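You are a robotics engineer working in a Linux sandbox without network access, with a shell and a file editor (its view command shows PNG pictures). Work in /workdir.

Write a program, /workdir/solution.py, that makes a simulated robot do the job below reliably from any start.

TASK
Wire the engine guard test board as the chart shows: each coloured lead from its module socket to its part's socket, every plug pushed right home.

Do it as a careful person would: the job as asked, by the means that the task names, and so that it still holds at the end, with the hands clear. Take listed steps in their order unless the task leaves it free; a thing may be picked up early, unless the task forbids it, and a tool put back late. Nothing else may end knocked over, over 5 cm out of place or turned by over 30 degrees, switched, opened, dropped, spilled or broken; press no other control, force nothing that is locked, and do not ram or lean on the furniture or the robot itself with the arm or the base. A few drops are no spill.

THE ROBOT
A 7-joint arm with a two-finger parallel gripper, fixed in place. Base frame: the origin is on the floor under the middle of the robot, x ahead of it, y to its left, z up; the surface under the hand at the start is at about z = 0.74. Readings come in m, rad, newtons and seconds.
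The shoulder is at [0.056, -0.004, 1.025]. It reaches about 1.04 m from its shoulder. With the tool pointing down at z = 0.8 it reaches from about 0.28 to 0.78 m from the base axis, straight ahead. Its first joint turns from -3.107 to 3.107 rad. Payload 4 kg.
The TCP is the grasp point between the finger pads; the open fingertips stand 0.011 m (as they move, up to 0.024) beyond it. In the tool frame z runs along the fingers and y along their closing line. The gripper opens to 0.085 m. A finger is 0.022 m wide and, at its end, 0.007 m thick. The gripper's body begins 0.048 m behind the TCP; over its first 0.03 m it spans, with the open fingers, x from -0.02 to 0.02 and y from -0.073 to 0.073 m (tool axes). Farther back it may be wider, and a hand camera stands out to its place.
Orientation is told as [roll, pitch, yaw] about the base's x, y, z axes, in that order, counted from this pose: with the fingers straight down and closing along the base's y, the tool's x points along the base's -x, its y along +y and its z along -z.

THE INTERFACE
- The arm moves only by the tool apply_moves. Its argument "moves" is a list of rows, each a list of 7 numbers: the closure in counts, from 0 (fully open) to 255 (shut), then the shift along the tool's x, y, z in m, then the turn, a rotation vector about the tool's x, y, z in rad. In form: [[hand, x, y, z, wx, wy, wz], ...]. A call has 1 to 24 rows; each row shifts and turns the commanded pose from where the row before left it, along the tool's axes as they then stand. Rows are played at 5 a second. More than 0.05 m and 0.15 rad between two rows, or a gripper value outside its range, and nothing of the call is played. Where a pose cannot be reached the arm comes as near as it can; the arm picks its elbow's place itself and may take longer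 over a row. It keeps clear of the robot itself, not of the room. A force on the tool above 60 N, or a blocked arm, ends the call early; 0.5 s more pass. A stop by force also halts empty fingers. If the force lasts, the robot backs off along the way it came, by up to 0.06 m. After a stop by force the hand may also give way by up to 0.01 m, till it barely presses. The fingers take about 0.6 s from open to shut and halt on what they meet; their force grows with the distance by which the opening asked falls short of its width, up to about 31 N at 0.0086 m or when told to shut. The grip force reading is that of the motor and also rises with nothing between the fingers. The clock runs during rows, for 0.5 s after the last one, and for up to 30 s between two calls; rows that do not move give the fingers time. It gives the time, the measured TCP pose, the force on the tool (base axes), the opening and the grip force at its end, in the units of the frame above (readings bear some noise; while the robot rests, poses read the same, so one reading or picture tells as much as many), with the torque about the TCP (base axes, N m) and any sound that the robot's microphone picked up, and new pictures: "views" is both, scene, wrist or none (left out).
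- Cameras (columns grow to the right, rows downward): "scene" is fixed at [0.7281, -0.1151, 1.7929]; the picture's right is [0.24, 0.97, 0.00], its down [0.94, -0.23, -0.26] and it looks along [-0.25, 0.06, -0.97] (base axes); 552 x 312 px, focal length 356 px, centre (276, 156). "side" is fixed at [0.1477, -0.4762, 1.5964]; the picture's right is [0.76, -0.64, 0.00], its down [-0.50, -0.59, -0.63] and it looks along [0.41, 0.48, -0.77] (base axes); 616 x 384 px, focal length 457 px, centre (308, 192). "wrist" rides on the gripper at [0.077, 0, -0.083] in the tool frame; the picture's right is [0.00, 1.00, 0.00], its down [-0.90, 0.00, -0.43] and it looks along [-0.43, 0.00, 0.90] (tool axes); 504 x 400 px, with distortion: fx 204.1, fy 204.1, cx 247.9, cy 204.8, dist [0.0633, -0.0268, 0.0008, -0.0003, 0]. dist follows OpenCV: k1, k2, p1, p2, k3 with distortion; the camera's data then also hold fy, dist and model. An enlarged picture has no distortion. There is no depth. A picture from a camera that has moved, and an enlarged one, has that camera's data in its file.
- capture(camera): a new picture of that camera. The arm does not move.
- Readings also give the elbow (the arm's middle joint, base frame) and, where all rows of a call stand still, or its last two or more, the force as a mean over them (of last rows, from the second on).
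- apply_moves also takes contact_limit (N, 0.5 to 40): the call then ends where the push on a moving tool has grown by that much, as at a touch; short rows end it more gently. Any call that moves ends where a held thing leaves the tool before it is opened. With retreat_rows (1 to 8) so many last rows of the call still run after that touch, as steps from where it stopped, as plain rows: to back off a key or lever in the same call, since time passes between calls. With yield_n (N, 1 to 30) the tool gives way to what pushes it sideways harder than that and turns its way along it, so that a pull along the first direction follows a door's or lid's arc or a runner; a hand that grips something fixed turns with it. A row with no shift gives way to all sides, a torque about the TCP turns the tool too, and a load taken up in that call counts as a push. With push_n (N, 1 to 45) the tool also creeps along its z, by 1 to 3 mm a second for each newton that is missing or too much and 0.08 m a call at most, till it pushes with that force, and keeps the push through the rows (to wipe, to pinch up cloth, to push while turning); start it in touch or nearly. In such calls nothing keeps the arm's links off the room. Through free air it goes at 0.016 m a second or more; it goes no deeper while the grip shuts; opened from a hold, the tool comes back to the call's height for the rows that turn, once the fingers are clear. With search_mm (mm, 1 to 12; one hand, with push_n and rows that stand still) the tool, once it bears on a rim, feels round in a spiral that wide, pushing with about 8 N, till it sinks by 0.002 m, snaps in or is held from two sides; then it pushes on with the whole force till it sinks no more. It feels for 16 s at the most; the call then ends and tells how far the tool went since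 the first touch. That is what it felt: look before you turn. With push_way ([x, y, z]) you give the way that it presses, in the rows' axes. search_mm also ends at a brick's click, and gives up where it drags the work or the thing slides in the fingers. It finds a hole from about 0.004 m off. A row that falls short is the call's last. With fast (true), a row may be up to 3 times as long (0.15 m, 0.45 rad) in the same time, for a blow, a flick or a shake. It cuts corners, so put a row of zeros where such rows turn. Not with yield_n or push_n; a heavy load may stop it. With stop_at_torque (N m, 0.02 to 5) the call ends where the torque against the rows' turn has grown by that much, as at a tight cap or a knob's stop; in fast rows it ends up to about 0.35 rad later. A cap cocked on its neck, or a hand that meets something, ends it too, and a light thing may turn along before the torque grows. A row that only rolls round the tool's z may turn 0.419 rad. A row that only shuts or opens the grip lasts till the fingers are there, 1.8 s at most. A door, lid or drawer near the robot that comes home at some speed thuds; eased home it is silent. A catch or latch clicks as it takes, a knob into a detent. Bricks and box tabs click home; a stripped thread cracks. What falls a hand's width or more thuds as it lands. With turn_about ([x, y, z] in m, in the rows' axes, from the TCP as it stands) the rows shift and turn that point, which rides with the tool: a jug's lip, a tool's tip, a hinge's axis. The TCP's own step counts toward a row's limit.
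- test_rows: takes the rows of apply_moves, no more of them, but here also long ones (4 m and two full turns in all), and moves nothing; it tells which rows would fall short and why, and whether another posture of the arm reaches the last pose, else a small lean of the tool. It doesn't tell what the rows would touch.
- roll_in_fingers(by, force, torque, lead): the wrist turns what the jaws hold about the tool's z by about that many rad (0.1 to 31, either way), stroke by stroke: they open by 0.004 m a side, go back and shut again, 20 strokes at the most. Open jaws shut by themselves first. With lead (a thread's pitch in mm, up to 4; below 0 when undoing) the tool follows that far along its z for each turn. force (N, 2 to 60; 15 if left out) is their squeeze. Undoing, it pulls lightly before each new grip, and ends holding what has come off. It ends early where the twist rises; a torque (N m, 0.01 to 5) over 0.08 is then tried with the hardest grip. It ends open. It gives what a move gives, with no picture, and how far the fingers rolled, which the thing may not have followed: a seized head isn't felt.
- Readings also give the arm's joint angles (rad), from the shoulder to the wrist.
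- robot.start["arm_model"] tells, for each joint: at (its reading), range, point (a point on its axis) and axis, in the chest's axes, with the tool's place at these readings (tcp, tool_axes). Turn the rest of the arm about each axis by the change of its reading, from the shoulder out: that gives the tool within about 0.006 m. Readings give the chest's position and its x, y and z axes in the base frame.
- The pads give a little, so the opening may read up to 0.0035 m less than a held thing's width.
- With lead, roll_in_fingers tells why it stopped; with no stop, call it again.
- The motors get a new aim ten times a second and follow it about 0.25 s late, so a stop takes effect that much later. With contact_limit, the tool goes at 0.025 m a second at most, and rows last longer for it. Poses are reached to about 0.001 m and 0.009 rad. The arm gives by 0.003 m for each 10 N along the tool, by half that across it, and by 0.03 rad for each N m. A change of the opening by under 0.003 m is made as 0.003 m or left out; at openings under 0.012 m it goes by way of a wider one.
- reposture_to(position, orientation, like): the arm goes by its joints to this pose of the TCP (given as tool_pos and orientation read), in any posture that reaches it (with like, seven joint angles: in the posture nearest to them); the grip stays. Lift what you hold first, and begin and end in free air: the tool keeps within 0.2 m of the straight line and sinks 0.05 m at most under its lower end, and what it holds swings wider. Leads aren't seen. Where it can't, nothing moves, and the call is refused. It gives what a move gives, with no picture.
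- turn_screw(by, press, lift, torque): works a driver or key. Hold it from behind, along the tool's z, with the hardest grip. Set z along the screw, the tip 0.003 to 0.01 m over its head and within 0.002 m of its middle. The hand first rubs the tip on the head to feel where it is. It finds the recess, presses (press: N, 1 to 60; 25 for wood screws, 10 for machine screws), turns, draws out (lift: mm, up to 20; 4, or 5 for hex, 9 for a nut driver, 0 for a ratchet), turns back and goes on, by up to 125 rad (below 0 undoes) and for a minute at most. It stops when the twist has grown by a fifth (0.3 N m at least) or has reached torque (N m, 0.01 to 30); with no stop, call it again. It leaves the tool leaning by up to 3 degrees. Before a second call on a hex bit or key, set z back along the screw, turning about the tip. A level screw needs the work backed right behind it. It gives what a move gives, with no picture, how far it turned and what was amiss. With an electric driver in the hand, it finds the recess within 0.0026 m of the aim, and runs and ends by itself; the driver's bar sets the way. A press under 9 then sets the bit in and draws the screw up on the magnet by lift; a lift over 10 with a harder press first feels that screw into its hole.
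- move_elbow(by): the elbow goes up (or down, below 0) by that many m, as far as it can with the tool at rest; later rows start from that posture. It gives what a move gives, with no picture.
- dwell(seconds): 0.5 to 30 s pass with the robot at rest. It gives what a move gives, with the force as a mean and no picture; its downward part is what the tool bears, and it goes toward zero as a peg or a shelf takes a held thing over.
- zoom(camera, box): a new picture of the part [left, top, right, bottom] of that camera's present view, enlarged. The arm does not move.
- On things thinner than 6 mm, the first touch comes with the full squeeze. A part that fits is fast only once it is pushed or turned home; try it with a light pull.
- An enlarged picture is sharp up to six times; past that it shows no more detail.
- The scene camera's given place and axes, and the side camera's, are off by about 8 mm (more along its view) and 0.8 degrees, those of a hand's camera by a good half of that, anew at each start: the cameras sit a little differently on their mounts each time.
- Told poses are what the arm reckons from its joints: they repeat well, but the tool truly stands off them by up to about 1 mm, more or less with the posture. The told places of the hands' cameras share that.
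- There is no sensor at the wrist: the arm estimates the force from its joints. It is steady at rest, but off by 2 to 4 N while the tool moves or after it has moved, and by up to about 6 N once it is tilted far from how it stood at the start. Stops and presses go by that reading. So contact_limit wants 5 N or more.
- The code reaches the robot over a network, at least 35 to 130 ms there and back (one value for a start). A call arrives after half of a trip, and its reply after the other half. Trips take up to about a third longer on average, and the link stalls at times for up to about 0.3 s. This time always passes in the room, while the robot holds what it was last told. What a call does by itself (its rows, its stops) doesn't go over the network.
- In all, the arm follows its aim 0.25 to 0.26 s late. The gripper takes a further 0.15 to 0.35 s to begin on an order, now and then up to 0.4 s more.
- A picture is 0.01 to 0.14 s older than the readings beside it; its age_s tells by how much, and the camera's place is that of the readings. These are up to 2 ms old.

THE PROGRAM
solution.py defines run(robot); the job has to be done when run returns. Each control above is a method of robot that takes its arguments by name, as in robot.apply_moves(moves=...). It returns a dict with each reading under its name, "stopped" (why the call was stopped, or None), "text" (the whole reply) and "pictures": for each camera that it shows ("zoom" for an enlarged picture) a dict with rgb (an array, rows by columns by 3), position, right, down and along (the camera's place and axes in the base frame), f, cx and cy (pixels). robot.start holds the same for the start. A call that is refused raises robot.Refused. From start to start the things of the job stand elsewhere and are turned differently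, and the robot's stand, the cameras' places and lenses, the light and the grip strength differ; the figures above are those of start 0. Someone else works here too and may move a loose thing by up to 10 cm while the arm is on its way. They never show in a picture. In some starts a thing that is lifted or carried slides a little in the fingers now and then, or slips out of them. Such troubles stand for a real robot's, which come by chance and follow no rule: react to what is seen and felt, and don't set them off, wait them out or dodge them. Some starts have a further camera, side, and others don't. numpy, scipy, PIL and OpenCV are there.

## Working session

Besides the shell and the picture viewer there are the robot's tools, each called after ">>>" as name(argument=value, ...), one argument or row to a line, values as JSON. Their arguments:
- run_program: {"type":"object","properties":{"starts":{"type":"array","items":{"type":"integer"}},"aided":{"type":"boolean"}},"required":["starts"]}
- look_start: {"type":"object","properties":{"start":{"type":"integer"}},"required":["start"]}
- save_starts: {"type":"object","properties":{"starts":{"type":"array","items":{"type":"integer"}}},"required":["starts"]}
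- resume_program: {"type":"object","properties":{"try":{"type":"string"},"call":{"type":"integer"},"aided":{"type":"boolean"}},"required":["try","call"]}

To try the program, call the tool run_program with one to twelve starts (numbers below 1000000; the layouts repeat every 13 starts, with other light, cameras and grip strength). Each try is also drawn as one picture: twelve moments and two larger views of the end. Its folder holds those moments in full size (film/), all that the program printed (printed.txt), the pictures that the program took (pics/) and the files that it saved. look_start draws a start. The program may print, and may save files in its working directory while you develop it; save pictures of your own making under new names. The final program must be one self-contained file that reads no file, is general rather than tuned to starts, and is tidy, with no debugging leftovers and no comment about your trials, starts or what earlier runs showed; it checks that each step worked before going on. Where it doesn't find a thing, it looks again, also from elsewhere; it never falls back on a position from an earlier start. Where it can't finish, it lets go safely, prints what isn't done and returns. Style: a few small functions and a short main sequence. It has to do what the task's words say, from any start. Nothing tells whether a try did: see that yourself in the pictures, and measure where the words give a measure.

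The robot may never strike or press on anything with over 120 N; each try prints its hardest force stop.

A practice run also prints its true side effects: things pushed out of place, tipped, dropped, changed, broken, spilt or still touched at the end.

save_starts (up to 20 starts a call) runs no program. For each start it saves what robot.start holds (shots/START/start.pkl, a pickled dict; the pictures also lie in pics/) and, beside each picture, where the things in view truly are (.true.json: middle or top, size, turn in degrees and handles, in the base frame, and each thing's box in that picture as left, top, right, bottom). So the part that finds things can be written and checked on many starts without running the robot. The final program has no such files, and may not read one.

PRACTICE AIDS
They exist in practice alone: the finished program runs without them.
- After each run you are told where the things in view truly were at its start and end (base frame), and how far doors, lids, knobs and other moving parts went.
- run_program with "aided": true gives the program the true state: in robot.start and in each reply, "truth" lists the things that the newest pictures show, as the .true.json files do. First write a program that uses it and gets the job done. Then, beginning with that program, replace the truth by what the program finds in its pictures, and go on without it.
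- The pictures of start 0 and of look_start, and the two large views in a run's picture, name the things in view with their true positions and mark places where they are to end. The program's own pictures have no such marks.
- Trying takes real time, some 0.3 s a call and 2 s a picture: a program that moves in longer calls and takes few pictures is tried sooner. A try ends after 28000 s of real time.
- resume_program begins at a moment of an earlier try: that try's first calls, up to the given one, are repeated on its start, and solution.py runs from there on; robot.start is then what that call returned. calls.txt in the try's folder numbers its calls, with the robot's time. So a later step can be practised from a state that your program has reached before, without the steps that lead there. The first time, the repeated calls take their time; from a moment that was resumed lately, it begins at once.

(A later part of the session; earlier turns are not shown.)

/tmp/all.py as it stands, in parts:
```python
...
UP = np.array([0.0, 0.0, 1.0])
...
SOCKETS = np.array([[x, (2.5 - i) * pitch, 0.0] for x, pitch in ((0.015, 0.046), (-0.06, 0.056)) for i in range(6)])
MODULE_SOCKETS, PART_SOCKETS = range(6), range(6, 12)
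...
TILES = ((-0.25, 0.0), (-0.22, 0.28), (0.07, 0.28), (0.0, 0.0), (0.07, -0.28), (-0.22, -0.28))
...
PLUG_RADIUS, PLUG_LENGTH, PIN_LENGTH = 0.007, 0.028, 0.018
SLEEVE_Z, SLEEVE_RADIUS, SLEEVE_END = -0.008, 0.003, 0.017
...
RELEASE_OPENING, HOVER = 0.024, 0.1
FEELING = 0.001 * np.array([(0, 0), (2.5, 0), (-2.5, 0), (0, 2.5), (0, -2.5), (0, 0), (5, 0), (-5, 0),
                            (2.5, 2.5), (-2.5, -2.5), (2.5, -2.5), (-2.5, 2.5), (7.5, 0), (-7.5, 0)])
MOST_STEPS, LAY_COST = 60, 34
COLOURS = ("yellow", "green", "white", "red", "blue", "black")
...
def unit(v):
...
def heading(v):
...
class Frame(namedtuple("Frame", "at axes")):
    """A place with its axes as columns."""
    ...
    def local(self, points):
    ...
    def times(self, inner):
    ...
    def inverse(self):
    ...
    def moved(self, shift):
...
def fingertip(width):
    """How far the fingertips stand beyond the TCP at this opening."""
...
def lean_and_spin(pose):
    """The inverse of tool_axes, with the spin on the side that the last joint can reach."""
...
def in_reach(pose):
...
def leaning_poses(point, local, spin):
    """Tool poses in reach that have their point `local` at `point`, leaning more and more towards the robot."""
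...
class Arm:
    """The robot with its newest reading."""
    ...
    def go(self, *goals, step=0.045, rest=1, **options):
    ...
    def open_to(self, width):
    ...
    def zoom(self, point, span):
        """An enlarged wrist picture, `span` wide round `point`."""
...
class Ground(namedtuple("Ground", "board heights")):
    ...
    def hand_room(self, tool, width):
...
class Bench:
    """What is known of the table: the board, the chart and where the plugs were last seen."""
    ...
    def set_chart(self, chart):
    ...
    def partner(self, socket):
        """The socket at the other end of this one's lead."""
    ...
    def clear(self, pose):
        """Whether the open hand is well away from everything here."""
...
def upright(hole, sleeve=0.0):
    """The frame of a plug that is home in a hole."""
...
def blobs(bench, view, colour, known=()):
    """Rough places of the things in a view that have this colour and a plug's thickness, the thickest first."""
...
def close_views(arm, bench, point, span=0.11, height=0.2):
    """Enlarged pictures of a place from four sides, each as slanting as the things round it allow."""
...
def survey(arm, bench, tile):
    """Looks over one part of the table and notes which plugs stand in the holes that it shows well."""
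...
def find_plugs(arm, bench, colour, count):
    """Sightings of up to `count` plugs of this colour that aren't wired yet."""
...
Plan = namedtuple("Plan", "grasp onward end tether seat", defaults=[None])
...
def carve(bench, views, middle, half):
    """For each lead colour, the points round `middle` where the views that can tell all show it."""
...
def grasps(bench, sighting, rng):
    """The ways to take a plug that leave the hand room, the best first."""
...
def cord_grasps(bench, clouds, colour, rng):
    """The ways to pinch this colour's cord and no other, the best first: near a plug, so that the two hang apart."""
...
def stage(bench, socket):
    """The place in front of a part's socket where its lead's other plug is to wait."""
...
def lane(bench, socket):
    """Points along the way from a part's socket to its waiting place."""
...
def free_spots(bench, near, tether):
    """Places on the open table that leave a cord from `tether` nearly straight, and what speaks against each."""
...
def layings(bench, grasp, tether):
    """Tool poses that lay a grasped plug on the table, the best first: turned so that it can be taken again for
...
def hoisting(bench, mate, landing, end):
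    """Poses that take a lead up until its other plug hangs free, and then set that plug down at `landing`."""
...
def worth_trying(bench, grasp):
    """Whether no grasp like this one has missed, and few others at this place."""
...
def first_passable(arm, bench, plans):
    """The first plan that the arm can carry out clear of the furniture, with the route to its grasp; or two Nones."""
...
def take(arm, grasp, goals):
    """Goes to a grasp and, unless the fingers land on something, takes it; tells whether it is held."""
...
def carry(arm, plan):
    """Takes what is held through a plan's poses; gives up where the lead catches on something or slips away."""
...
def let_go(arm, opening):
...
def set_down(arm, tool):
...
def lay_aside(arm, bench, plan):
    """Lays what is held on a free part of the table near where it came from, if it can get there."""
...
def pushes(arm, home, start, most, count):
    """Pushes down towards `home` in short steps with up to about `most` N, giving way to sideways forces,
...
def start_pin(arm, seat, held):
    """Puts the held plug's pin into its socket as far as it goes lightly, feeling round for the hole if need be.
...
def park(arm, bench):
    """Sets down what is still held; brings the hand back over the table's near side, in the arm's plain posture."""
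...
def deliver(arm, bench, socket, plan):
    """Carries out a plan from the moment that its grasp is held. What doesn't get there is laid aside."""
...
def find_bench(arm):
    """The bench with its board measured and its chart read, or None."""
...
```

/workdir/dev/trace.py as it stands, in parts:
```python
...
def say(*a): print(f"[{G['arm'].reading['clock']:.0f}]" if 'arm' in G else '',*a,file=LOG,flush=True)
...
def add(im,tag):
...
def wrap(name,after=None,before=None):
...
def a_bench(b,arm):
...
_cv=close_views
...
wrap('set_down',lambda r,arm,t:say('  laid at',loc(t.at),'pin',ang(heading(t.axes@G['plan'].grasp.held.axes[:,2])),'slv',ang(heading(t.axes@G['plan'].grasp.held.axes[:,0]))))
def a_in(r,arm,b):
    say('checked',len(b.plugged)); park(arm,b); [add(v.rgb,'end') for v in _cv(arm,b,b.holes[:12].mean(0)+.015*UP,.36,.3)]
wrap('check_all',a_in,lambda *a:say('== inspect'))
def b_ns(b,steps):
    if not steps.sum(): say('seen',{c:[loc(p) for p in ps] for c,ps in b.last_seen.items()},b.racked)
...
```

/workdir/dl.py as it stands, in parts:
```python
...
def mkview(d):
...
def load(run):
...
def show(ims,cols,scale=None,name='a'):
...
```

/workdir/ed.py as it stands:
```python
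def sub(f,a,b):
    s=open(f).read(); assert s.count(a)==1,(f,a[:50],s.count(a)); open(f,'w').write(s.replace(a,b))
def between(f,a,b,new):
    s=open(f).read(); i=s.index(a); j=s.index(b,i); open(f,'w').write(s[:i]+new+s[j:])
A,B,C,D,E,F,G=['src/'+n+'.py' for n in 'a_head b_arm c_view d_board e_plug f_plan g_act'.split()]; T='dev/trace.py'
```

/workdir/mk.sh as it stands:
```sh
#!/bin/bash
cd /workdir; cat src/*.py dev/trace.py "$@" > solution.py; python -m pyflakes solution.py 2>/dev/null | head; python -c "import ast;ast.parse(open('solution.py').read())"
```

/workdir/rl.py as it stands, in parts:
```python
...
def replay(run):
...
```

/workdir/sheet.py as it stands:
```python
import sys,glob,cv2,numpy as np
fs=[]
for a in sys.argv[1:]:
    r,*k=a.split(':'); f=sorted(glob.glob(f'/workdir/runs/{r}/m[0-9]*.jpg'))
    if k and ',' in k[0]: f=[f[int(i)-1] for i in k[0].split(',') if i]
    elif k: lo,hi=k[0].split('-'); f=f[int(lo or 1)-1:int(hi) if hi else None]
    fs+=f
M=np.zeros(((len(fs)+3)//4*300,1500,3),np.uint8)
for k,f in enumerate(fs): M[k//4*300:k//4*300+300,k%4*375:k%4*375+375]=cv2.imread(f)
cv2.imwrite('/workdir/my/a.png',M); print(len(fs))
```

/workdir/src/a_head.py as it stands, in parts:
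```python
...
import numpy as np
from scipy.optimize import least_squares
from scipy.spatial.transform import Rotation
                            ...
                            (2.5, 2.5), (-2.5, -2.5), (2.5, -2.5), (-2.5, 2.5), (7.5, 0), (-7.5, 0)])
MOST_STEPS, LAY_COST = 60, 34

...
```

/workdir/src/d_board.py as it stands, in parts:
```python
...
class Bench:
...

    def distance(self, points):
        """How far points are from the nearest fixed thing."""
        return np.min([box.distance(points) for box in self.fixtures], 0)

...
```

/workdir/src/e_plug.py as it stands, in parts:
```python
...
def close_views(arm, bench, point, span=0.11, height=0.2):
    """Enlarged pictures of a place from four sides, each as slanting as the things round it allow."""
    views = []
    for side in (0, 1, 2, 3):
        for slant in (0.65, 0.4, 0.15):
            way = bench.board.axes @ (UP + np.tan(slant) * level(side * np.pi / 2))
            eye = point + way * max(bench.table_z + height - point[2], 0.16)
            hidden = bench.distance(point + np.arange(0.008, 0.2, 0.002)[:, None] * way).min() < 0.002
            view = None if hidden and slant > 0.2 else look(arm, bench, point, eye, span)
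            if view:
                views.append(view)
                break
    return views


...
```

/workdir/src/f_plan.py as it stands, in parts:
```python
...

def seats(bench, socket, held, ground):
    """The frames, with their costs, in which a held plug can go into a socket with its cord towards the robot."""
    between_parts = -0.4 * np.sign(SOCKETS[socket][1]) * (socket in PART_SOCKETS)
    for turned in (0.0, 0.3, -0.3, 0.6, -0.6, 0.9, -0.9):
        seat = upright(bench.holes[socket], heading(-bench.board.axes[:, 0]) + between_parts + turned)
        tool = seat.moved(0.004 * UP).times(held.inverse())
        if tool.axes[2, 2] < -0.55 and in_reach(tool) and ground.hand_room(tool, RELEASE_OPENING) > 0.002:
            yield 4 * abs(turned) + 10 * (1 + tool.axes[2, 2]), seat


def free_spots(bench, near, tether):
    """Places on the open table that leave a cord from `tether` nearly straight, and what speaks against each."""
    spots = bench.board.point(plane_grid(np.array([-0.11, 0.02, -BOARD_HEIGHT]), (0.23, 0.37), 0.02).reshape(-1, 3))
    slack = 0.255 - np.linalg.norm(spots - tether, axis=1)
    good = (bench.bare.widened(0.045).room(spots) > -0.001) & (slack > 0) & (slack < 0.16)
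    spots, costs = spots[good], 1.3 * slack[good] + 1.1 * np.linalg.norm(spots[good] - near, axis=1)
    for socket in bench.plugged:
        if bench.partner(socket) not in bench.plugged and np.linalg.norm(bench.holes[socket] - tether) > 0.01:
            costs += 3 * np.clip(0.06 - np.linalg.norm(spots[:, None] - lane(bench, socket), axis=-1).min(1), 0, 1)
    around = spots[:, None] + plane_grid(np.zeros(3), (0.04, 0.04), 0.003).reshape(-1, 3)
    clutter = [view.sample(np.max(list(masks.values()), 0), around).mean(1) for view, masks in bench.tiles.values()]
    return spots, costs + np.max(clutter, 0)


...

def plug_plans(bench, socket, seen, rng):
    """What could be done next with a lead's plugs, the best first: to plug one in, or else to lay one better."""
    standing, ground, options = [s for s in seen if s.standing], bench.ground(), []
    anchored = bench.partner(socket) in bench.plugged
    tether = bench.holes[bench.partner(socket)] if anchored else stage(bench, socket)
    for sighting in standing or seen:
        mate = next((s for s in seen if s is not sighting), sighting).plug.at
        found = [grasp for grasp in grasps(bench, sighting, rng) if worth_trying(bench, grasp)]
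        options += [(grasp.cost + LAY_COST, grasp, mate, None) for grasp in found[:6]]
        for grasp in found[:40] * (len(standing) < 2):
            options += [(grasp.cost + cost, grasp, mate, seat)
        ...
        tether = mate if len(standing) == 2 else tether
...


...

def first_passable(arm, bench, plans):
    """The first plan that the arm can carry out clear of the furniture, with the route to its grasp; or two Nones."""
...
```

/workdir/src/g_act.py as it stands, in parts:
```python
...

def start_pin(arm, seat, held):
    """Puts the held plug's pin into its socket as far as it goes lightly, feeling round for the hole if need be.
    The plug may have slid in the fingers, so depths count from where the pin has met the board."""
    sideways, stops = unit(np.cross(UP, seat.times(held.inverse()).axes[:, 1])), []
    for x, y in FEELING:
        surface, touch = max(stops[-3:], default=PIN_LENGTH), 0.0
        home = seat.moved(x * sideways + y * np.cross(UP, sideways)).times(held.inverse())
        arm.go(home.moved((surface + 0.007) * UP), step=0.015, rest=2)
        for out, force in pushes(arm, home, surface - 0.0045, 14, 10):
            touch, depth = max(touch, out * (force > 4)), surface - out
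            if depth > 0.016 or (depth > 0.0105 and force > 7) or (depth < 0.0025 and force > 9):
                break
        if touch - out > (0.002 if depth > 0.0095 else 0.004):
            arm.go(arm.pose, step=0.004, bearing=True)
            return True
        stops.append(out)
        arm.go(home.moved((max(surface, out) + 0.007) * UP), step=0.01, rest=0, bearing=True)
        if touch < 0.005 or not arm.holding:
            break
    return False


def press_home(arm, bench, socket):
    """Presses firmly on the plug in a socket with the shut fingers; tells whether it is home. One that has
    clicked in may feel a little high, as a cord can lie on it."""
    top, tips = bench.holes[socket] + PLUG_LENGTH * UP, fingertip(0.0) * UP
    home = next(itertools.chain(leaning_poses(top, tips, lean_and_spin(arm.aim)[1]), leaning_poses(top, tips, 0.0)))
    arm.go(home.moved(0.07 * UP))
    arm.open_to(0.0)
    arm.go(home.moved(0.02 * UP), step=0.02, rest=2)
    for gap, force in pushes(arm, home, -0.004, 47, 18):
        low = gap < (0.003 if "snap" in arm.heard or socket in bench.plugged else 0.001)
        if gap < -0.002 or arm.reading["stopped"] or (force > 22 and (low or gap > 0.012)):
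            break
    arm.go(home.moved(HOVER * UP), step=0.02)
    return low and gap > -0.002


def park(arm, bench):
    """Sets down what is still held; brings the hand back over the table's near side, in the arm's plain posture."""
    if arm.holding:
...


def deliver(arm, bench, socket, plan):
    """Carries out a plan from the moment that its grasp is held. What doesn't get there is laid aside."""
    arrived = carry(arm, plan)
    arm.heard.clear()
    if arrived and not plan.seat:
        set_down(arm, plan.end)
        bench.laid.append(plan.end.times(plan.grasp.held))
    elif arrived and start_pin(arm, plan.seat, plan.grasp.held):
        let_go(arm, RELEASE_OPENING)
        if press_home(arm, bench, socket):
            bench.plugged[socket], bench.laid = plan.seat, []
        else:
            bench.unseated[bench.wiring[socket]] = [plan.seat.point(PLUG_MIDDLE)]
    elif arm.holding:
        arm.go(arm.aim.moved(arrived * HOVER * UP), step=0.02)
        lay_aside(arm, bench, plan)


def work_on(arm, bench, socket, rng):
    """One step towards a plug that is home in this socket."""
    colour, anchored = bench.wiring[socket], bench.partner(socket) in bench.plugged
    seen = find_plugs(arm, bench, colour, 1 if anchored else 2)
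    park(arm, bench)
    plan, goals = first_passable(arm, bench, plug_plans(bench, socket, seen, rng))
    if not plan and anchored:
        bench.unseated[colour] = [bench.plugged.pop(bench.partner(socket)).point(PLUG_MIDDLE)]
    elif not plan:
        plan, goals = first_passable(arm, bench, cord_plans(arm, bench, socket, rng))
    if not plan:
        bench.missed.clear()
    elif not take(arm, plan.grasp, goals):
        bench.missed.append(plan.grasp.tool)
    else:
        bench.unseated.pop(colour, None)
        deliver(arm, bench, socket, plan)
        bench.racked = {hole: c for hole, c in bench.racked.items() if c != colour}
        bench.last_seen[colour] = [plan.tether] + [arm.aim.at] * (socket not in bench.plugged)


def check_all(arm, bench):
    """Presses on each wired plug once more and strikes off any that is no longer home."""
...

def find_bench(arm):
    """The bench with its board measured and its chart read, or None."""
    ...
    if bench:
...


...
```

```bash
cd /workdir; cp -r src /tmp/src019; python - <<'E'
from ed import *
sub(A,"from scipy.optimize","from scipy.cluster.hierarchy import fclusterdata\nfrom scipy.optimize")
sub(A,"MOST_STEPS, LAY_COST = 60, 34","MOST_STEPS, LAY_COST, UNWINDING = 70, 34, 4.0")
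between(F,"def seats(","def free_spots(",'''def curl(bench, sighting, colour):
    """The way round (1: anticlockwise from above) that a standing plug's cord bends where it leaves the sleeve."""
    points = sighting.plug.local(carve(bench, sighting.views, sighting.plug.at, 0.06)[colour]) - [SLEEVE_END, 0.0, SLEEVE_Z]
    points = points[points[:, 0] > 0]
    if len(points) < 2:
        return 1.0
    piece = fclusterdata(points, 0.003, criterion="distance")
    return np.copysign(1, -points[piece == piece[np.linalg.norm(points, axis=1).argmin()], 1].mean())


def seats(bench, socket, grasp, ground, unwind):
    """The frames, with their costs, in which a grasped plug can go into a socket: with its cord towards the robot,
    or turned on by about `unwind` to take a loop of cord off its pin."""
    sleeve = heading(-bench.board.axes[:, 0]) - 0.4 * np.sign(SOCKETS[socket][1]) * (socket in PART_SOCKETS)
    sleeve = heading(grasp.tool.axes @ grasp.held.axes[:, 0]) + unwind if unwind else sleeve
    for turned in (0.0, 0.3, -0.3, 0.6, -0.6, 0.9, -0.9):
        seat = upright(bench.holes[socket], sleeve + turned)
        tool = seat.moved(0.004 * UP).times(grasp.held.inverse())
        right_way = unwind * (lean_and_spin(tool)[1] - lean_and_spin(grasp.tool)[1]) >= 0
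        if right_way and tool.axes[2, 2] < -0.55 and in_reach(tool) and ground.hand_room(tool, RELEASE_OPENING) > 0.002:
            yield 4 * abs(turned) + 10 * (1 + tool.axes[2, 2]), seat


''')
between(F,"def plug_plans(","def first_passable(",'''def tether_of(bench, socket):
    """Where the other end of this socket's lead is plugged in, or else is to wait."""
    return bench.holes[bench.partner(socket)] if bench.anchored(socket) else stage(bench, socket)


def plug_plans(bench, socket, seen, rng):
    """What could be done next with a lead's plugs, the best first: to plug one in, or else to lay one better."""
    standing, ground, options = [s for s in seen if s.standing], bench.ground(), []
    for sighting in standing or seen:
        mate = next((s for s in seen if s is not sighting), sighting).plug.at
        looped = bench.anchored(socket) and sighting.standing and np.linalg.norm(sighting.plug.at - bench.holes[socket]) < 0.0038
        unwind = UNWINDING * curl(bench, sighting, bench.wiring[socket]) if looped else 0.0
        found = [grasp for grasp in grasps(bench, sighting, rng) if worth_trying(bench, grasp)]
        options += [(grasp.cost + LAY_COST, grasp, mate, None) for grasp in found[:6]]
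        for grasp in found[:80 if looped else 40] * (len(standing) < 2):
            options += [(grasp.cost + cost, grasp, mate, seat)
                        for cost, seat in itertools.islice(seats(bench, socket, grasp, ground, unwind), 2)]
    for _, grasp, mate, seat in sorted(options, key=lambda option: option[0]):
        tether = mate if len(standing) == 2 else tether_of(bench, socket)
        for end in [seat.times(grasp.held.inverse())] if seat else itertools.islice(layings(bench, grasp, tether), 3):
            held_fast = bench.anchored(socket) or len(standing) == 2
            lift = [end.moved(HOVER * UP)] if held_fast else hoisting(bench, mate, tether, end)
            yield Plan(grasp, lift + [end.moved(0.065 * UP)], end, tether, seat)


def cord_plans(arm, bench, socket, rng):
    """Plans to lift a lead by its cord, near where its plugs were seen, and to lay it on the open table."""
    colour, tether = bench.wiring[socket], tether_of(bench, socket)
    for outward, place in itertools.product((0.04, -0.05), sorted(bench.last_seen[colour], key=np.linalg.norm)[:3]):
        middle = np.r_[place[:2] + outward * unit((place - bench.board.at)[:2]), bench.table_z + 0.04]
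        views = close_views(arm, bench, middle, 0.26, 0.28)
        found = cord_grasps(bench, carve(bench, views, middle, 0.1), colour, rng) if len(views) > 1 else []
        for grasp in [grasp for grasp in found if worth_trying(bench, grasp)][:8]:
            for end in itertools.islice(layings(bench, grasp, tether), 1):
                lift = [end.moved(HOVER * UP)] if bench.anchored(socket) else hoisting(bench, grasp.tool.at, tether, end)
                yield Plan(grasp, lift + [end.moved(0.065 * UP)], end, tether)


''')
sub(F,"if bench.partner(socket) not in bench.plugged and np.linalg","if not bench.anchored(socket) and np.linalg")
sub(D,'''    def distance(self, points):
        """How far points are from the nearest fixed thing."""''','''    def anchored(self, socket):
        return self.partner(socket) in self.plugged

    def strike_off(self, socket):
        """Notes that the plug in this socket has to be put in anew."""
        self.plugged.pop(socket, None)
        self.unseated[self.wiring[socket]] = [self.holes[socket] + PLUG_LENGTH / 2 * UP]

    def distance(self, points):
        """How far points are from the nearest fixed thing."""''')
between(G,"def start_pin(","def park(",'''def start_pin(arm, seat, held):
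    """Puts the held plug's pin into its socket as far as it goes lightly, feeling round for the hole if need be.
    The plug may have slid in the fingers, so depths count from where the pin has met the board."""
    sideways, stops = unit(np.cross(UP, seat.times(held.inverse()).axes[:, 1])), []
    for x, y in FEELING:
        surface, touch = max(stops[-3:], default=PIN_LENGTH), 0.0
        home = seat.moved(x * sideways + y * np.cross(UP, sideways)).times(held.inverse())
        top = max(surface, PIN_LENGTH)
        arm.go(home.moved((top + 0.007) * UP), step=0.015, rest=2)
        for out, force in pushes(arm, home, top - 0.0045, 14, 10):
            touch, depth = max(touch, out * (force > 2.2)), surface - out
            if out < 0.002 or (depth > 0.0105 and force > 7) or (depth < 0.0025 and force > 9):
                break
        if touch - out > (0.002 if depth > 0.0095 else 0.0045) or (stops and depth > 0.004 and force > 7):
            arm.go(arm.pose, step=0.004, bearing=True)
            return True
        stops.append(out)
        arm.go(home.moved((max(top, out) + 0.009) * UP), step=0.01, rest=0, bearing=True)
        if out < 0.003 or not arm.holding:
            break
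    return False


def press_home(arm, bench, socket):
    """Presses on the plug in a socket with the shut fingers; tells whether it is home. One that was home before
    gets only a touch if it is still down, and may feel a little high, as a cord can lie on it."""
    top, tips, again = bench.holes[socket] + PLUG_LENGTH * UP, fingertip(0.0) * UP, socket in bench.plugged
    home = next(itertools.chain(leaning_poses(top, tips, lean_and_spin(arm.aim)[1]), leaning_poses(top, tips, 0.0)))
    allowed = 0.0037 if again else 0.0008
    arm.go(home.moved(0.07 * UP))
    arm.open_to(0.0)
    arm.go(home.moved(0.02 * UP), step=0.02, rest=2)
    for gap, force in pushes(arm, home, -0.004, 47, 18):
        low = gap < (0.003 if "snap" in arm.heard else allowed)
        if gap < -0.002 or arm.reading["stopped"] or (low and again) or (force > 22 and (low or gap > 0.012)):
            break
    arm.go(home.moved(HOVER * UP), step=0.02)
    return -0.002 < gap < allowed


''')
between(G,"def deliver(","def find_bench(",'''def deliver(arm, bench, socket, plan):
    """Carries out a plan from the moment that its grasp is held. What doesn't get there is laid aside."""
    arrived = carry(arm, plan)
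    arm.heard.discard("snap")
    bench.missed += [] if arrived else [plan.grasp.tool]
    if arrived and not plan.seat:
        set_down(arm, plan.end)
        bench.laid.append(plan.end.times(plan.grasp.held))
    elif arrived and start_pin(arm, plan.seat, plan.grasp.held):
        let_go(arm, RELEASE_OPENING)
        if press_home(arm, bench, socket):
            bench.plugged[socket], bench.laid = plan.seat, []
        else:
            bench.strike_off(socket)
    elif arm.holding:
        arm.go(arm.aim.moved(arrived * HOVER * UP), step=0.02)
        lay_aside(arm, bench, plan)


def work_on(arm, bench, socket, rng):
    """One step towards a plug that is home in this socket."""
    colour = bench.wiring[socket]
    seen = find_plugs(arm, bench, colour, 1 if bench.anchored(socket) else 2)
    park(arm, bench)
    plans = itertools.chain(plug_plans(bench, socket, seen, rng), cord_plans(arm, bench, socket, rng))
    plan, goals = first_passable(arm, bench, plans)
    if not plan:
        bench.missed.clear()
        if bench.anchored(socket):
            bench.strike_off(bench.partner(socket))
    elif not take(arm, plan.grasp, goals):
        bench.missed.append(plan.grasp.tool)
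    else:
        bench.unseated.pop(colour, None)
        deliver(arm, bench, socket, plan)
        bench.racked = {hole: c for hole, c in bench.racked.items() if c != colour}
        bench.last_seen[colour] = [plan.tether] + [arm.aim.at] * (socket not in bench.plugged)


def check_all(arm, bench):
    """Feels for each wired plug once more and strikes off any that is no longer home."""
    for _ in range(2):
        arm.heard.clear()
        for socket in sorted(bench.plugged):
            if not press_home(arm, bench, socket):
                bench.strike_off(socket)
        if "pop" not in arm.heard:
            break


def next_socket(bench, steps):
    """The socket to work on. The parts' row comes first: leads near the robot first, but none on top of another.
    Then the module's row: the lead that lies uppermost first. One that is begun goes on, till it has taken many steps."""
    def rank(socket):
        if socket in MODULE_SOCKETS:
            return steps[socket] // 8 + 1.5, steps[socket] % 8 == 0, -list(bench.plugged).index(bench.partner(socket))
        nearness = min([bench.board.local(place)[0] for place in bench.last_seen[bench.wiring[socket]]], default=1.0)
        loose = [place for i in PART_SOCKETS if i not in bench.plugged and i != socket for place in bench.last_seen[bench.wiring[i]]]
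        covers = any(np.linalg.norm(lane(bench, socket) - place, axis=1).min() < 0.08 for place in loose)
        return steps[socket] // 4, steps[socket] % 4 == 0, nearness + 0.1 * covers

    return min((i for i in range(len(SOCKETS)) if i not in bench.plugged and (i in PART_SOCKETS or bench.anchored(i))), key=rank)


def wire_all(arm, bench):
    rng, steps = np.random.default_rng(0), np.zeros(len(SOCKETS), int)
    for tile in TILES:
        view = survey(arm, bench, tile)
        for colour in COLOURS if view else ():
            bench.last_seen[colour] += [p for p in blobs(bench, view, colour)[:2] if bench.fixtures[0].distance(p) > 0.013]
    while len(bench.plugged) < len(SOCKETS) and steps.sum() < MOST_STEPS:
        socket = next_socket(bench, steps)
        steps[socket] += 1
        with contextlib.suppress(arm.robot.Refused):
            work_on(arm, bench, socket, rng)
            if len(bench.plugged) == len(SOCKETS) or "pop" in arm.heard:
                check_all(arm, bench)
        park(arm, bench)


''')
sub(T,"def a_in(r,arm,b):\n    say('checked',len(b.plugged)); park(arm,b);","def a_in(r,arm,b):\n    say('checked',len(b.plugged))\n    if len(b.plugged)<12: return\n    park(arm,b);")
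open(T,'a').write("wrap('curl',lambda r,*a:say('  curl',r))\n")
E
cat > resume.py <<'E'
"""resume.py RUN CLOCK [socket=unseated] [nsteps] : writes dev/res.py, prints the call number"""
import sys,re,pickle,numpy as np
run,clock=sys.argv[1],float(sys.argv[2]); bad=[int(s) for s in sys.argv[3].split(',') if s]; n=int(sys.argv[4])
D=pickle.load(open(f'runs/{run}/data.pkl','rb')); board,chart,grey,wiring,me=[d for d in D if d[0]=='bench'][0][1]
plugged=[]
for l in open(f'runs/{run}/log.txt'):
    m=re.match(r'\[(\d+)\]',l)
    if not m or float(m[1])>clock: continue
    m=re.search(r'press (\d+) (\w+)',l)
    if m:
        s=int(m[1])
        if m[2]=='True' and s not in plugged: plugged.append(s)
        if m[2]=='False' and s in plugged: plugged.remove(s)
calls=[l.split() for l in open(f'runs/{run}/calls.txt')]
print('call',max(int(c[0]) for c in calls if float(c[1])<=clock+.6),'plugged',plugged)
L=lambda a:'np.array(%r)'%np.asarray(a).tolist()
open('dev/res.py','w').write(f'''
def _run(robot):
    robot.start=dict(robot.start); robot.start['pictures']={{**robot.capture(camera='wrist')['pictures'],**robot.capture(camera='scene')['pictures']}}
    arm=Arm(robot); arm.mount_error={L(me)}; arm.closure=255 if arm.width<.02 else 0
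    import warnings; warnings.simplefilter('ignore')
    b=Bench(Frame({L(board[0])},{L(board[1])}),[arm.zoom({L(board[0])},.3)]); b.grey={L(grey)}; b.wiring={wiring}; b.set_chart(Frame({L(chart[0])},{L(chart[1])}))
    a_bench(b,arm)
    for s in {plugged}: b.plugged[s]=upright(b.holes[s])
    for s in PART_SOCKETS: b.last_seen[b.wiring[s]]=[stage(b,s)]
    for s in {bad}: b.strike_off(s)
    park(arm,b); rng,steps=np.random.default_rng(0),np.zeros(12,int)
    for _ in range({n}):
        todo=[s for s in {bad} if s not in b.plugged]
        if ({bad} and not todo) or len(b.plugged)==12: break
        s=todo[0] if todo else next_socket(b,steps); steps[s]+=1
        work_on(arm,b,s,rng)
        if not {bad} and (len(b.plugged)==12 or 'pop' in arm.heard): check_all(arm,b)
        park(arm,b)
    for s in {bad}: [add(v.rgb,'end') for v in _cv(arm,b,b.holes[s]+.014*UP)]
''')
E
python resume.py 019_start34 2140 5,2 7; grep -n "inspect" runs/019_start34/log.txt;  grep -n "press 0" runs/019_start33/log.txt runs/019_start31/log.txt | cut -c1-150
```

```text
call 1278 plugged [8, 7, 6, 11, 10, 9, 3, 4, 5, 0, 1, 2]
179:[2116] == inspect
runs/019_start33/log.txt:129:[1603]   press 0 True 19.7/0/3 5.4/13/2 5.0/16/3 4.0/19/2 2.1/21/4 2.0/23/4 1.5/26/4 2.0/2/3
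runs/019_start33/log.txt:174:[2097]   press 0 True 20.5/2/0 2.0/13/2 2.0/16/1 1.9/20/3 1.9/23/3 1.9/27/2
runs/019_start33/log.txt:199:[2390]   press 0 True 20.0/2/2 1.8/11/4 1.8/15/3 1.8/18/4 1.7/21/4 1.7/26/5
runs/019_start31/log.txt:134:[1518]   press 0 True 20.3/-1/2 6.5/12/6 6.4/14/5 5.3/17/4 4.9/18/3 4.8/22/5 1.7/21/4 1.7/25/4 1.7/28/5 1.7/30/6
runs/019_start31/log.txt:241:[2700]   press 0 True 19.6/-1/1 2.1/9/4 2.0/11/4 2.0/15/6 2.0/17/6 2.0/20/6 2.0/23/7
runs/019_start31/log.txt:288:[3269]   press 0 True 20.4/-1/2 2.1/8/4 2.1/10/4 2.1/14/4 2.1/16/3 1.9/20/3 1.8/22/3
```

```bash
cd /workdir; python resume.py 019_start34 2116 5,2 7; ./mk.sh dev/res.py
```

```text
call 1262 plugged [8, 7, 6, 11, 10, 9, 3, 4, 5, 0, 1, 2]
```

>>> resume_program(
  try="019_start34",
  call=1262,
)

```text
start 34: the program ran to its end; ended at 2178 s after 34 calls; force stops 1, the hardest at 66 N; side effects: black test lead b is still touched; picture: runs/020_start34/film.png
truly, at the start (base frame, m): green test lead middle [0.517, 0.25, 0.749]; green test plug middle [0.445, 0.205, 0.746], turned -23.0 degrees; green test plug middle [0.547, 0.177, 0.77], turned 90.0 degrees; black test lead middle [0.61, 0.256, 0.751]; black test plug middle [0.589, 0.177, 0.77], turned 90.0 degrees; black test plug middle [0.631, 0.177, 0.77], turned 90.0 degrees; blue test lead middle [0.67, 0.203, 0.762]; blue test plug middle [0.7, 0.139, 0.746], turned 74.0 degrees; blue test plug middle [0.755, 0.241, 0.747], turned -165.0 degrees; yellow test lead middle [0.447, -0.303, 0.749]; yellow test plug middle [0.408, -0.251, 0.746], turned 108.0 degrees; yellow test plug middle [0.547, -0.297, 0.77], turned -90.0 degrees; red test lead middle [0.61, -0.376, 0.752]; red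 test plug middle [0.589, -0.297, 0.77], turned -90.0 degrees; red test plug middle [0.631, -0.297, 0.77], turned -90.0 degrees; white test lead middle [0.706, -0.307, 0.761]
truly, at the end (base frame, m): green test lead middle [0.521, 0.025, 0.783]; green test plug middle [0.62, 0.009, 0.775], turned -175.0 degrees; green test plug middle [0.545, -0.03, 0.775], turned 160.0 degrees; black test lead middle [0.575, -0.225, 0.833]; black test plug middle [0.545, -0.202, 0.775], turned -157.0 degrees; black test plug middle [0.625, -0.176, 0.855], turned -22.0 degrees; blue test lead middle [0.592, -0.167, 0.823]; blue test plug middle [0.55, -0.093, 0.775], turned -96.0 degrees; blue test plug middle [0.625, -0.134, 0.778], turned -91.0 degrees; yellow test lead middle [0.551, 0.117, 0.779]; yellow test plug middle [0.62, 0.055, 0.775], turned -179.0 degrees; yellow test plug middle [0.545, 0.082, 0.775], turned 156.0 degrees; red test lead middle [0.547, -0.128, 0.791]; red test plug middle [0.62, -0.083, 0.775], turned 179.0 degrees; red test plug middle [0.545, -0.146, 0.775], turned -157.0 degrees; white test lead middle [0.579, 0.02, 0.793]
    return _wrapreduction(a, np.maximum, 'max', axis, None, out,
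                          keepdims=keepdims, initial=initial, where=where)
    return ufunc.reduce(obj, axis, dtype, out, **passkwargs)
           ~~~~~~~~~~~~^^^^^^^^^^^^^^^^^^^^^^^^^^^^^^^^^^^^^
ValueError: zero-size array to reduction operation maximum which has no identity

plugged 10 clock 2177.9
```

```bash
cd /workdir; cut -c1-220 runs/020_start34/log.txt | head -40; ls runs/020_start34 runs/020_start34/film
```

```text
[2116] bench [ 0.6097 -0.0596  0.7702] [ 0.0005 -0.0041 -0.007  -0.0041  0.0025 -0.0006] ['yellow', 'green', 'white', 'red', 'blue', 'black', 'yellow', 'white', 'green', 'blue', 'red', 'black']
[2124] == socket 5 black call 7
[2138]   examine black 15,-115,14 4 15,-115,1 tilt0 pin-154 slv159/0 standing
[2146]   curl -1.0
[2146]   plan insert  cost-12 at 15,-118,38 lean0 spin86 slant0 open0.03 sleeve-70
[2167]    !  ['heard: pop'] F [-2.5, -4.1, -2.3] w 0.0135
[2171]   take True 0.0135 
[2171]    ! stopped in row 24: the arm was blocked; the commanded pose is now the measured one [] F [0.6, 0.0, -0.8] w 0.0135
[2177]   carry False 0.0135 12,-112,116
[2178] Traceback (most recent call last):
  File "solution.py", line 1397, in run
    try: _run(Spy(robot))
         ~~~~^^^^^^^^^^^^
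  File "solution.py", line 1418, in _run
    work_on(arm,b,s,rng)
    ~~~~~~~^^^^^^^^^^^^^
  File "solution.py", line 1335, in g
    r=f(*a,**k)
  File "solution.py", line 1226, in work_on
    deliver(arm, bench, socket, plan)
    ~~~~~~~^^^^^^^^^^^^^^^^^^^^^^^^^^
  File "solution.py", line 1208, in deliver
    lay_aside(arm, bench, plan)
    ~~~~~~~~~^^^^^^^^^^^^^^^^^^
  File "solution.py", line 1121, in lay_aside
    for tool in itertools.islice(layings(bench, plan.grasp, plan.tether), 15):
                ~~~~~~~~~~~~~~~~^^^^^^^^^^^^^^^^^^^^^^^^^^^^^^^^^^^^^^^^^^^^^
  File "solution.py", line 987, in layings
    spots, costs = free_spots(bench, grasp.tool.at, tether)
                   ~~~~~~~~~~^^^^^^^^^^^^^^^^^^^^^^^^^^^^^^
  File "solution.py", line 978, in free_spots
    return spots, costs + np.max(clutter, 0)
                          ~~~~~~^^^^^^^^^^^^
    return _wrapreduction(a, np.maximum, 'max', axis, None, out,
                          keepdims=keepdims, initial=initial, where=where)
    return ufunc.reduce(obj, axis, dtype, out, **passkwargs)
           ~~~~~~~~~~~~^^^^^^^^^^^^^^^^^^^^^^^^^^^^^^^^^^^^^
ValueError: zero-size array to reduction operation maximum which has no identity
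runs/020_start34:
calls.txt
data.pkl
film
film.png
log.txt
pics
printed.txt
solution.py

runs/020_start34/film:
00_0s.png
01_61s.png
02_127s.png
03_204s.png
04_321s.png
05_494s.png
06_782s.png
07_965s.png
08_1201s.png
09_1484s.png
10_1834s.png
11_2178s.png
```

View /workdir/runs/020_start34/film.png

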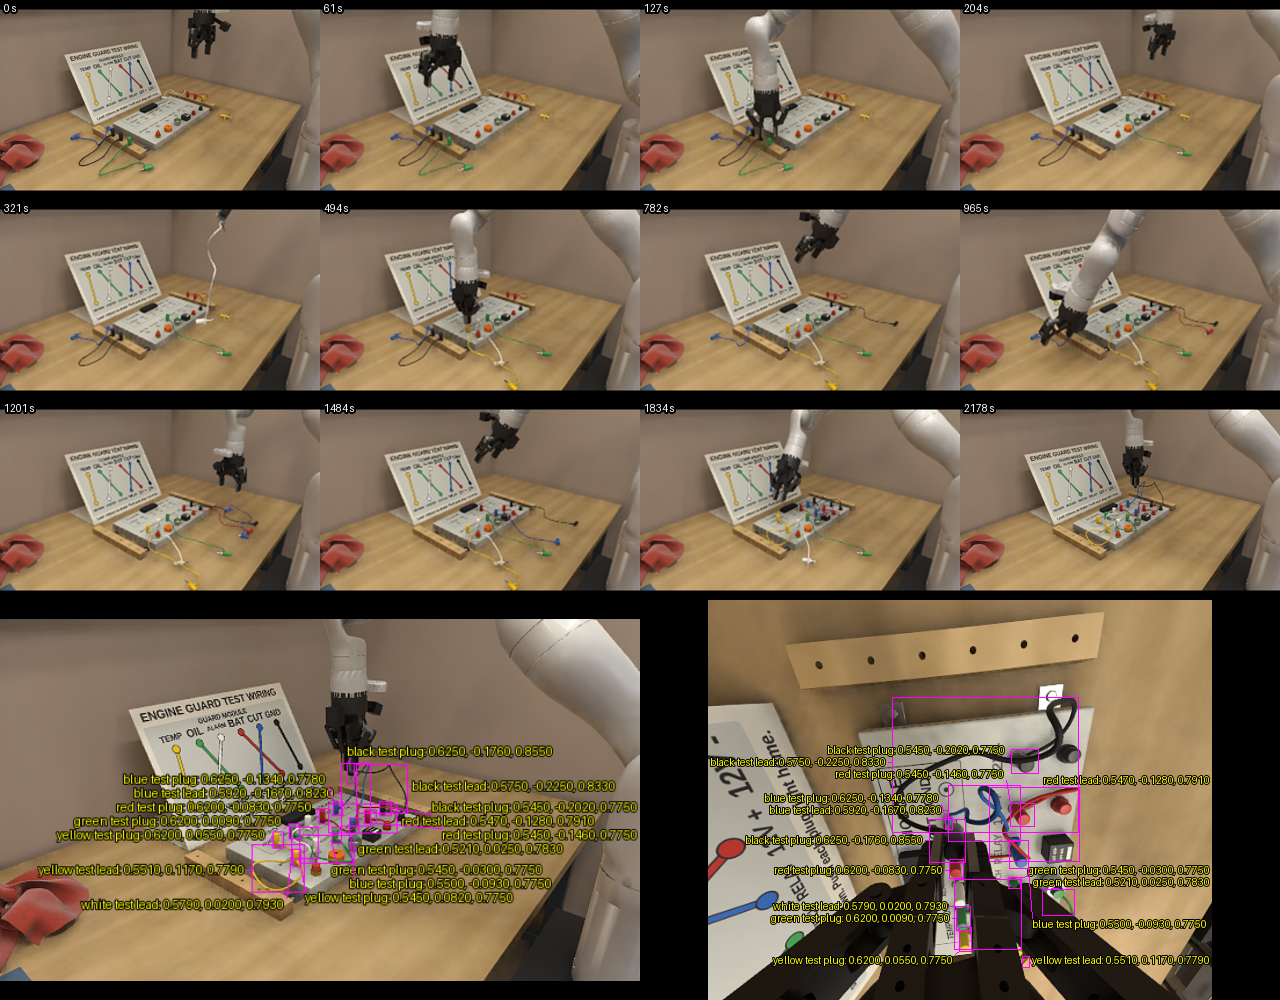

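```bash
cd /workdir; grep -n " ! " runs/019_start34/log.txt | grep -v "heard: snap'\] F" | cut -c1-200; grep -c "stopped" runs/019_start34/log.txt; tail -14 runs/020_start34/calls.txt; ls runs/020_start34/pics | tail -12; export OMP_NUM_THREADS=1; python - <<'E'
from rl import *
import warnings; warnings.simplefilter('ignore')
B,D=replay('020_start34')
d=[d for d in D if d[0]=='examine'][0]
show([mkview(v).rgb for v in d[4]],2)
E
```

```text
17:[248]    ! stopped in row 7: the held thing left the tool; the commanded pose is now the measured one ['heard: thud'] F [0.3, -0.4, -2.4] w 0.0
2
1283 2140.4 s test_rows
1284 2144.4 s apply_moves
1285 2145.7 s reposture_to
1286 2155.1 s test_rows
1287 2155.1 s test_rows
1288 2159.5 s apply_moves
1289 2161.0 s apply_moves
1290 2163.2 s apply_moves
1291 2165.3 s apply_moves
1292 2167.3 s apply_moves
1293 2169.2 s apply_moves
1294 2171.2 s apply_moves
1295 2177.0 s apply_moves
1296 2177.9 s apply_moves
1331_scene.json
1331_scene.png
1332_zoom.json
1332_zoom.png
1339_zoom.json
1339_zoom.png
1342_zoom.json
1342_zoom.png
1345_zoom.json
1345_zoom.png
1348_zoom.json
1348_zoom.png
```

View /workdir/my/a.png

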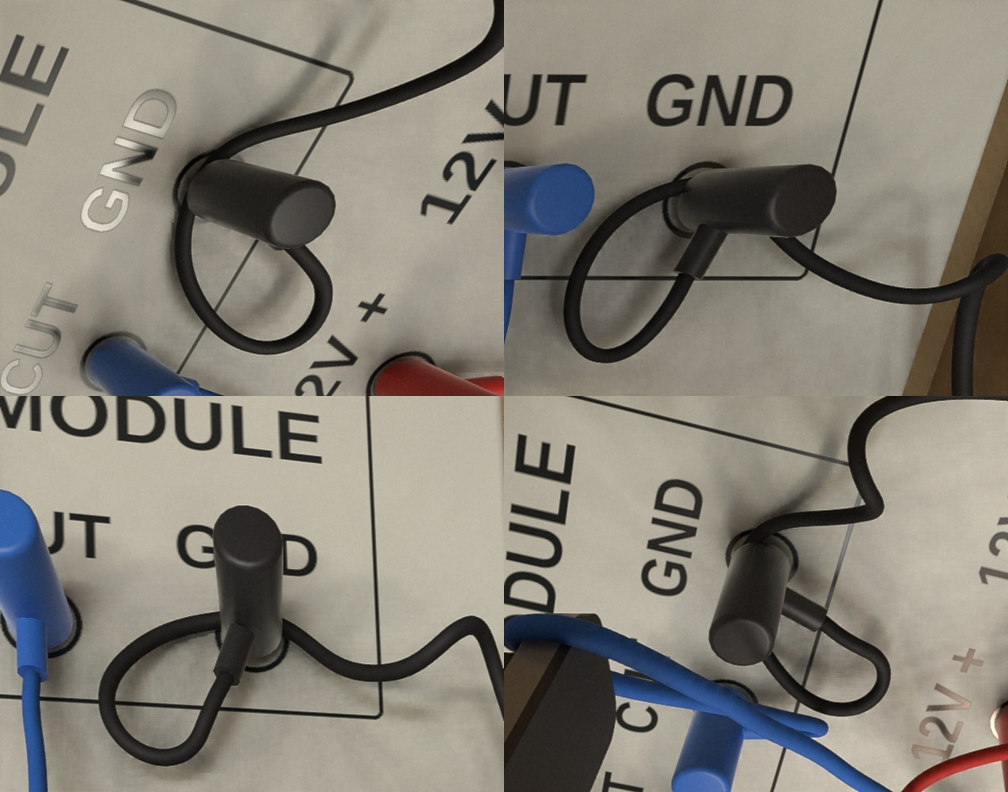

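```bash
cd /workdir; ls runs/020_start34/pics | wc -l; ls runs/020_start34/pics | head -30; grep "stopped" runs/019_start34/log.txt | cut -c1-200; python - <<'E'
import json,glob
for f in sorted(glob.glob('runs/020_start34/pics/13*_zoom.json')): j=json.load(open(f)); print(f,j['position'],j['along'])
E
python sheet.py 019_start34:36-
```

```text
16
1329_zoom.json
1329_zoom.png
1330_wrist.json
1330_wrist.png
1331_scene.json
1331_scene.png
1332_zoom.json
1332_zoom.png
1339_zoom.json
1339_zoom.png
1342_zoom.json
1342_zoom.png
1345_zoom.json
1345_zoom.png
1348_zoom.json
1348_zoom.png
[248]    ! stopped in row 7: the held thing left the tool; the commanded pose is now the measured one ['heard: thud'] F [0.3, -0.4, -2.4] w 0.0
[2113]    ! stopped in row 3: the force on the tool passed its limit at 66 N (the readings are from after the stop); the commanded pose is now the measured one ['heard: snap'] F [-0.9, -0.3, 1.8] w 0.
runs/020_start34/pics/1329_zoom.json [0.0468, 0.6057, 1.2166] [0.593, -0.697, -0.4033]
runs/020_start34/pics/1332_zoom.json [0.6226, 0.0395, 1.0052] [0.012, -0.4282, -0.9036]
runs/020_start34/pics/1339_zoom.json [0.7443, -0.1686, 0.9404] [-0.1119, 0.4092, -0.9056]
runs/020_start34/pics/1342_zoom.json [0.6188, -0.0531, 0.9394] [-0.3169, -0.0045, -0.9484]
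runs/020_start34/pics/1345_zoom.json [0.4996, -0.1751, 0.9368] [0.0676, -0.1725, -0.9827]
runs/020_start34/pics/1348_zoom.json [0.6227, -0.2875, 0.937] [-0.1252, 0.4185, -0.8996]
4
```

View /workdir/my/a.png

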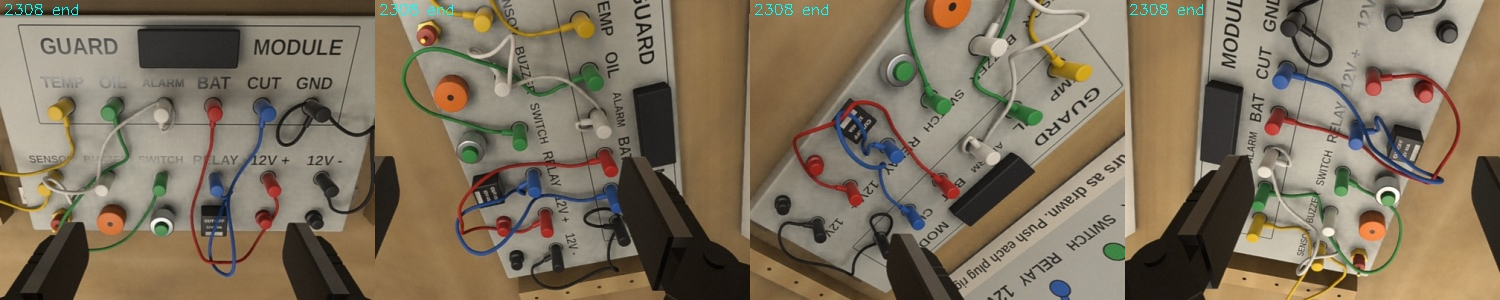

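```bash
cd /workdir; python - <<'E'
from ed import *
sub(E,'''    """Enlarged pictures of a place from four sides, each as slanting as the things round it allow."""
    views = []
''','''    """Enlarged pictures of a place from four sides, each as slanting as the things round it allow.
    Near the board the hand keeps higher, as wired leads arch up there."""
    x, y, _ = bench.board.local(point)
    height, views = max(height, 0.27 * (x > -0.25 and abs(y) < 0.21)), []
''')
sub(F,"np.max(clutter, 0)","np.max(clutter, 0, initial=0)")
E
./mk.sh dev/res.py
```

```text
(no output)
```

>>> resume_program(
  try="019_start34",
  call=1262,
)

```text
start 34: the program ran to its end; ended at 2330 s after 141 calls; force stops 0; side effects: none; picture: runs/021_start34/film.png
truly, at the start (base frame, m): green test lead middle [0.517, 0.25, 0.749]; green test plug middle [0.445, 0.205, 0.746], turned -23.0 degrees; green test plug middle [0.547, 0.177, 0.77], turned 90.0 degrees; black test lead middle [0.61, 0.256, 0.751]; black test plug middle [0.589, 0.177, 0.77], turned 90.0 degrees; black test plug middle [0.631, 0.177, 0.77], turned 90.0 degrees; blue test lead middle [0.67, 0.203, 0.762]; blue test plug middle [0.7, 0.139, 0.746], turned 74.0 degrees; blue test plug middle [0.755, 0.241, 0.747], turned -165.0 degrees; yellow test lead middle [0.447, -0.303, 0.749]; yellow test plug middle [0.408, -0.251, 0.746], turned 108.0 degrees; yellow test plug middle [0.547, -0.297, 0.77], turned -90.0 degrees; red test lead middle [0.61, -0.376, 0.752]; red test plug middle [0.589, -0.297, 0.77], turned -90.0 degrees; red test plug middle [0.631, -0.297, 0.77], turned -90.0 degrees; white test lead middle [0.706, -0.307, 0.761]
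truly, at the end (base frame, m): green test lead middle [0.521, 0.025, 0.783]; green test plug middle [0.62, 0.009, 0.775], turned -175.0 degrees; green test plug middle [0.545, -0.03, 0.775], turned 160.0 degrees; black test lead middle [0.568, -0.215, 0.806]; black test plug middle [0.545, -0.202, 0.775], turned -157.0 degrees; black test plug middle [0.627, -0.179, 0.775], turned -68.0 degrees; blue test lead middle [0.527, -0.102, 0.802]; blue test plug middle [0.545, -0.09, 0.775], turned -160.0 degrees; blue test plug middle [0.62, -0.129, 0.775], turned -179.0 degrees; yellow test lead middle [0.551, 0.117, 0.779]; yellow test plug middle [0.62, 0.055, 0.775], turned -179.0 degrees; yellow test plug middle [0.545, 0.082, 0.775], turned 156.0 degrees; red test lead middle [0.513, -0.102, 0.787]; red test plug middle [0.62, -0.083, 0.775], turned 179.0 degrees; red test plug middle [0.545, -0.146, 0.775], turned -157.0 degrees; white test lead middle [0.566, 0.025, 0.796]
plugged 12 clock 2330.3
```

```bash
cd /workdir; cut -c1-220 runs/021_start34/log.txt | head -40; python sheet.py 021_start34; python resume.py 019_start33 1604 0 4; ./mk.sh dev/res.py
```

```text
[2116] bench [ 0.6097 -0.0596  0.7702] [ 0.0005 -0.0041 -0.007  -0.0041  0.0025 -0.0006] ['yellow', 'green', 'white', 'red', 'blue', 'black', 'yellow', 'white', 'green', 'blue', 'red', 'black']
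[2124] == socket 5 black call 7
[2134]   examine black 15,-115,14 4 15,-115,1 tilt0 pin-159 slv160/0 standing
[2141]   curl -1.0
[2141]   plan insert  cost-12 at 14,-123,38 lean0 spin81 slant0 open0.03 sleeve-69
[2162]    !  ['heard: pop'] F [0.2, 0.0, -0.9] w 0.0132
[2166]   take True 0.0132 
[2176]   carry True 0.0132 22,-111,101
[2187]   start_pin True 24/0/1 13/0/1 13/3/1 11/5/1 8/5/2 6/6/1 6/9/1 6/2/1
[2199]    !  ['heard: snap'] F [0.7, -0.5, 12.7] w 0.0
[2206]   press 5 True 20.1/0/2 4.8/12/1 3.9/15/1 -0.3/13/1 -0.3/17/1 -0.4/19/1 -0.4/24/3
[2206]   -> HOME
[2215] == socket 2 white call 62
[2227]   examine white 15,23,14 4 15,23,4 tilt0 pin-89 slv165/0 standing
[2232]   curl 1.0
[2232]   plan insert  cost-16 at 15,24,41 lean0 spin-119 slant0 open0.03 sleeve35
[2255]    !  ['heard: pop'] F [1.2, -0.1, -3.0] w 0.0135
[2259]   take True 0.0135 
[2269]   carry True 0.0135 16,22,102
[2281]   start_pin True 25/0/1 15/3/1 14/6/2 12/5/0 9/4/1 8/7/1 8/10/1 7/13/3 7/0/1
[2293]    !  ['heard: snap'] F [-0.8, -0.8, 18.5] w 0.0
[2299]   press 2 True 19.8/0/1 4.9/14/2 4.4/16/1 3.9/18/2 -0.1/18/1 -0.1/22/2 -0.1/25/4
[2299]   -> HOME
[2330] end
12
call 937 plugged [8, 7, 6, 11, 10, 9, 2, 4, 0]
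```

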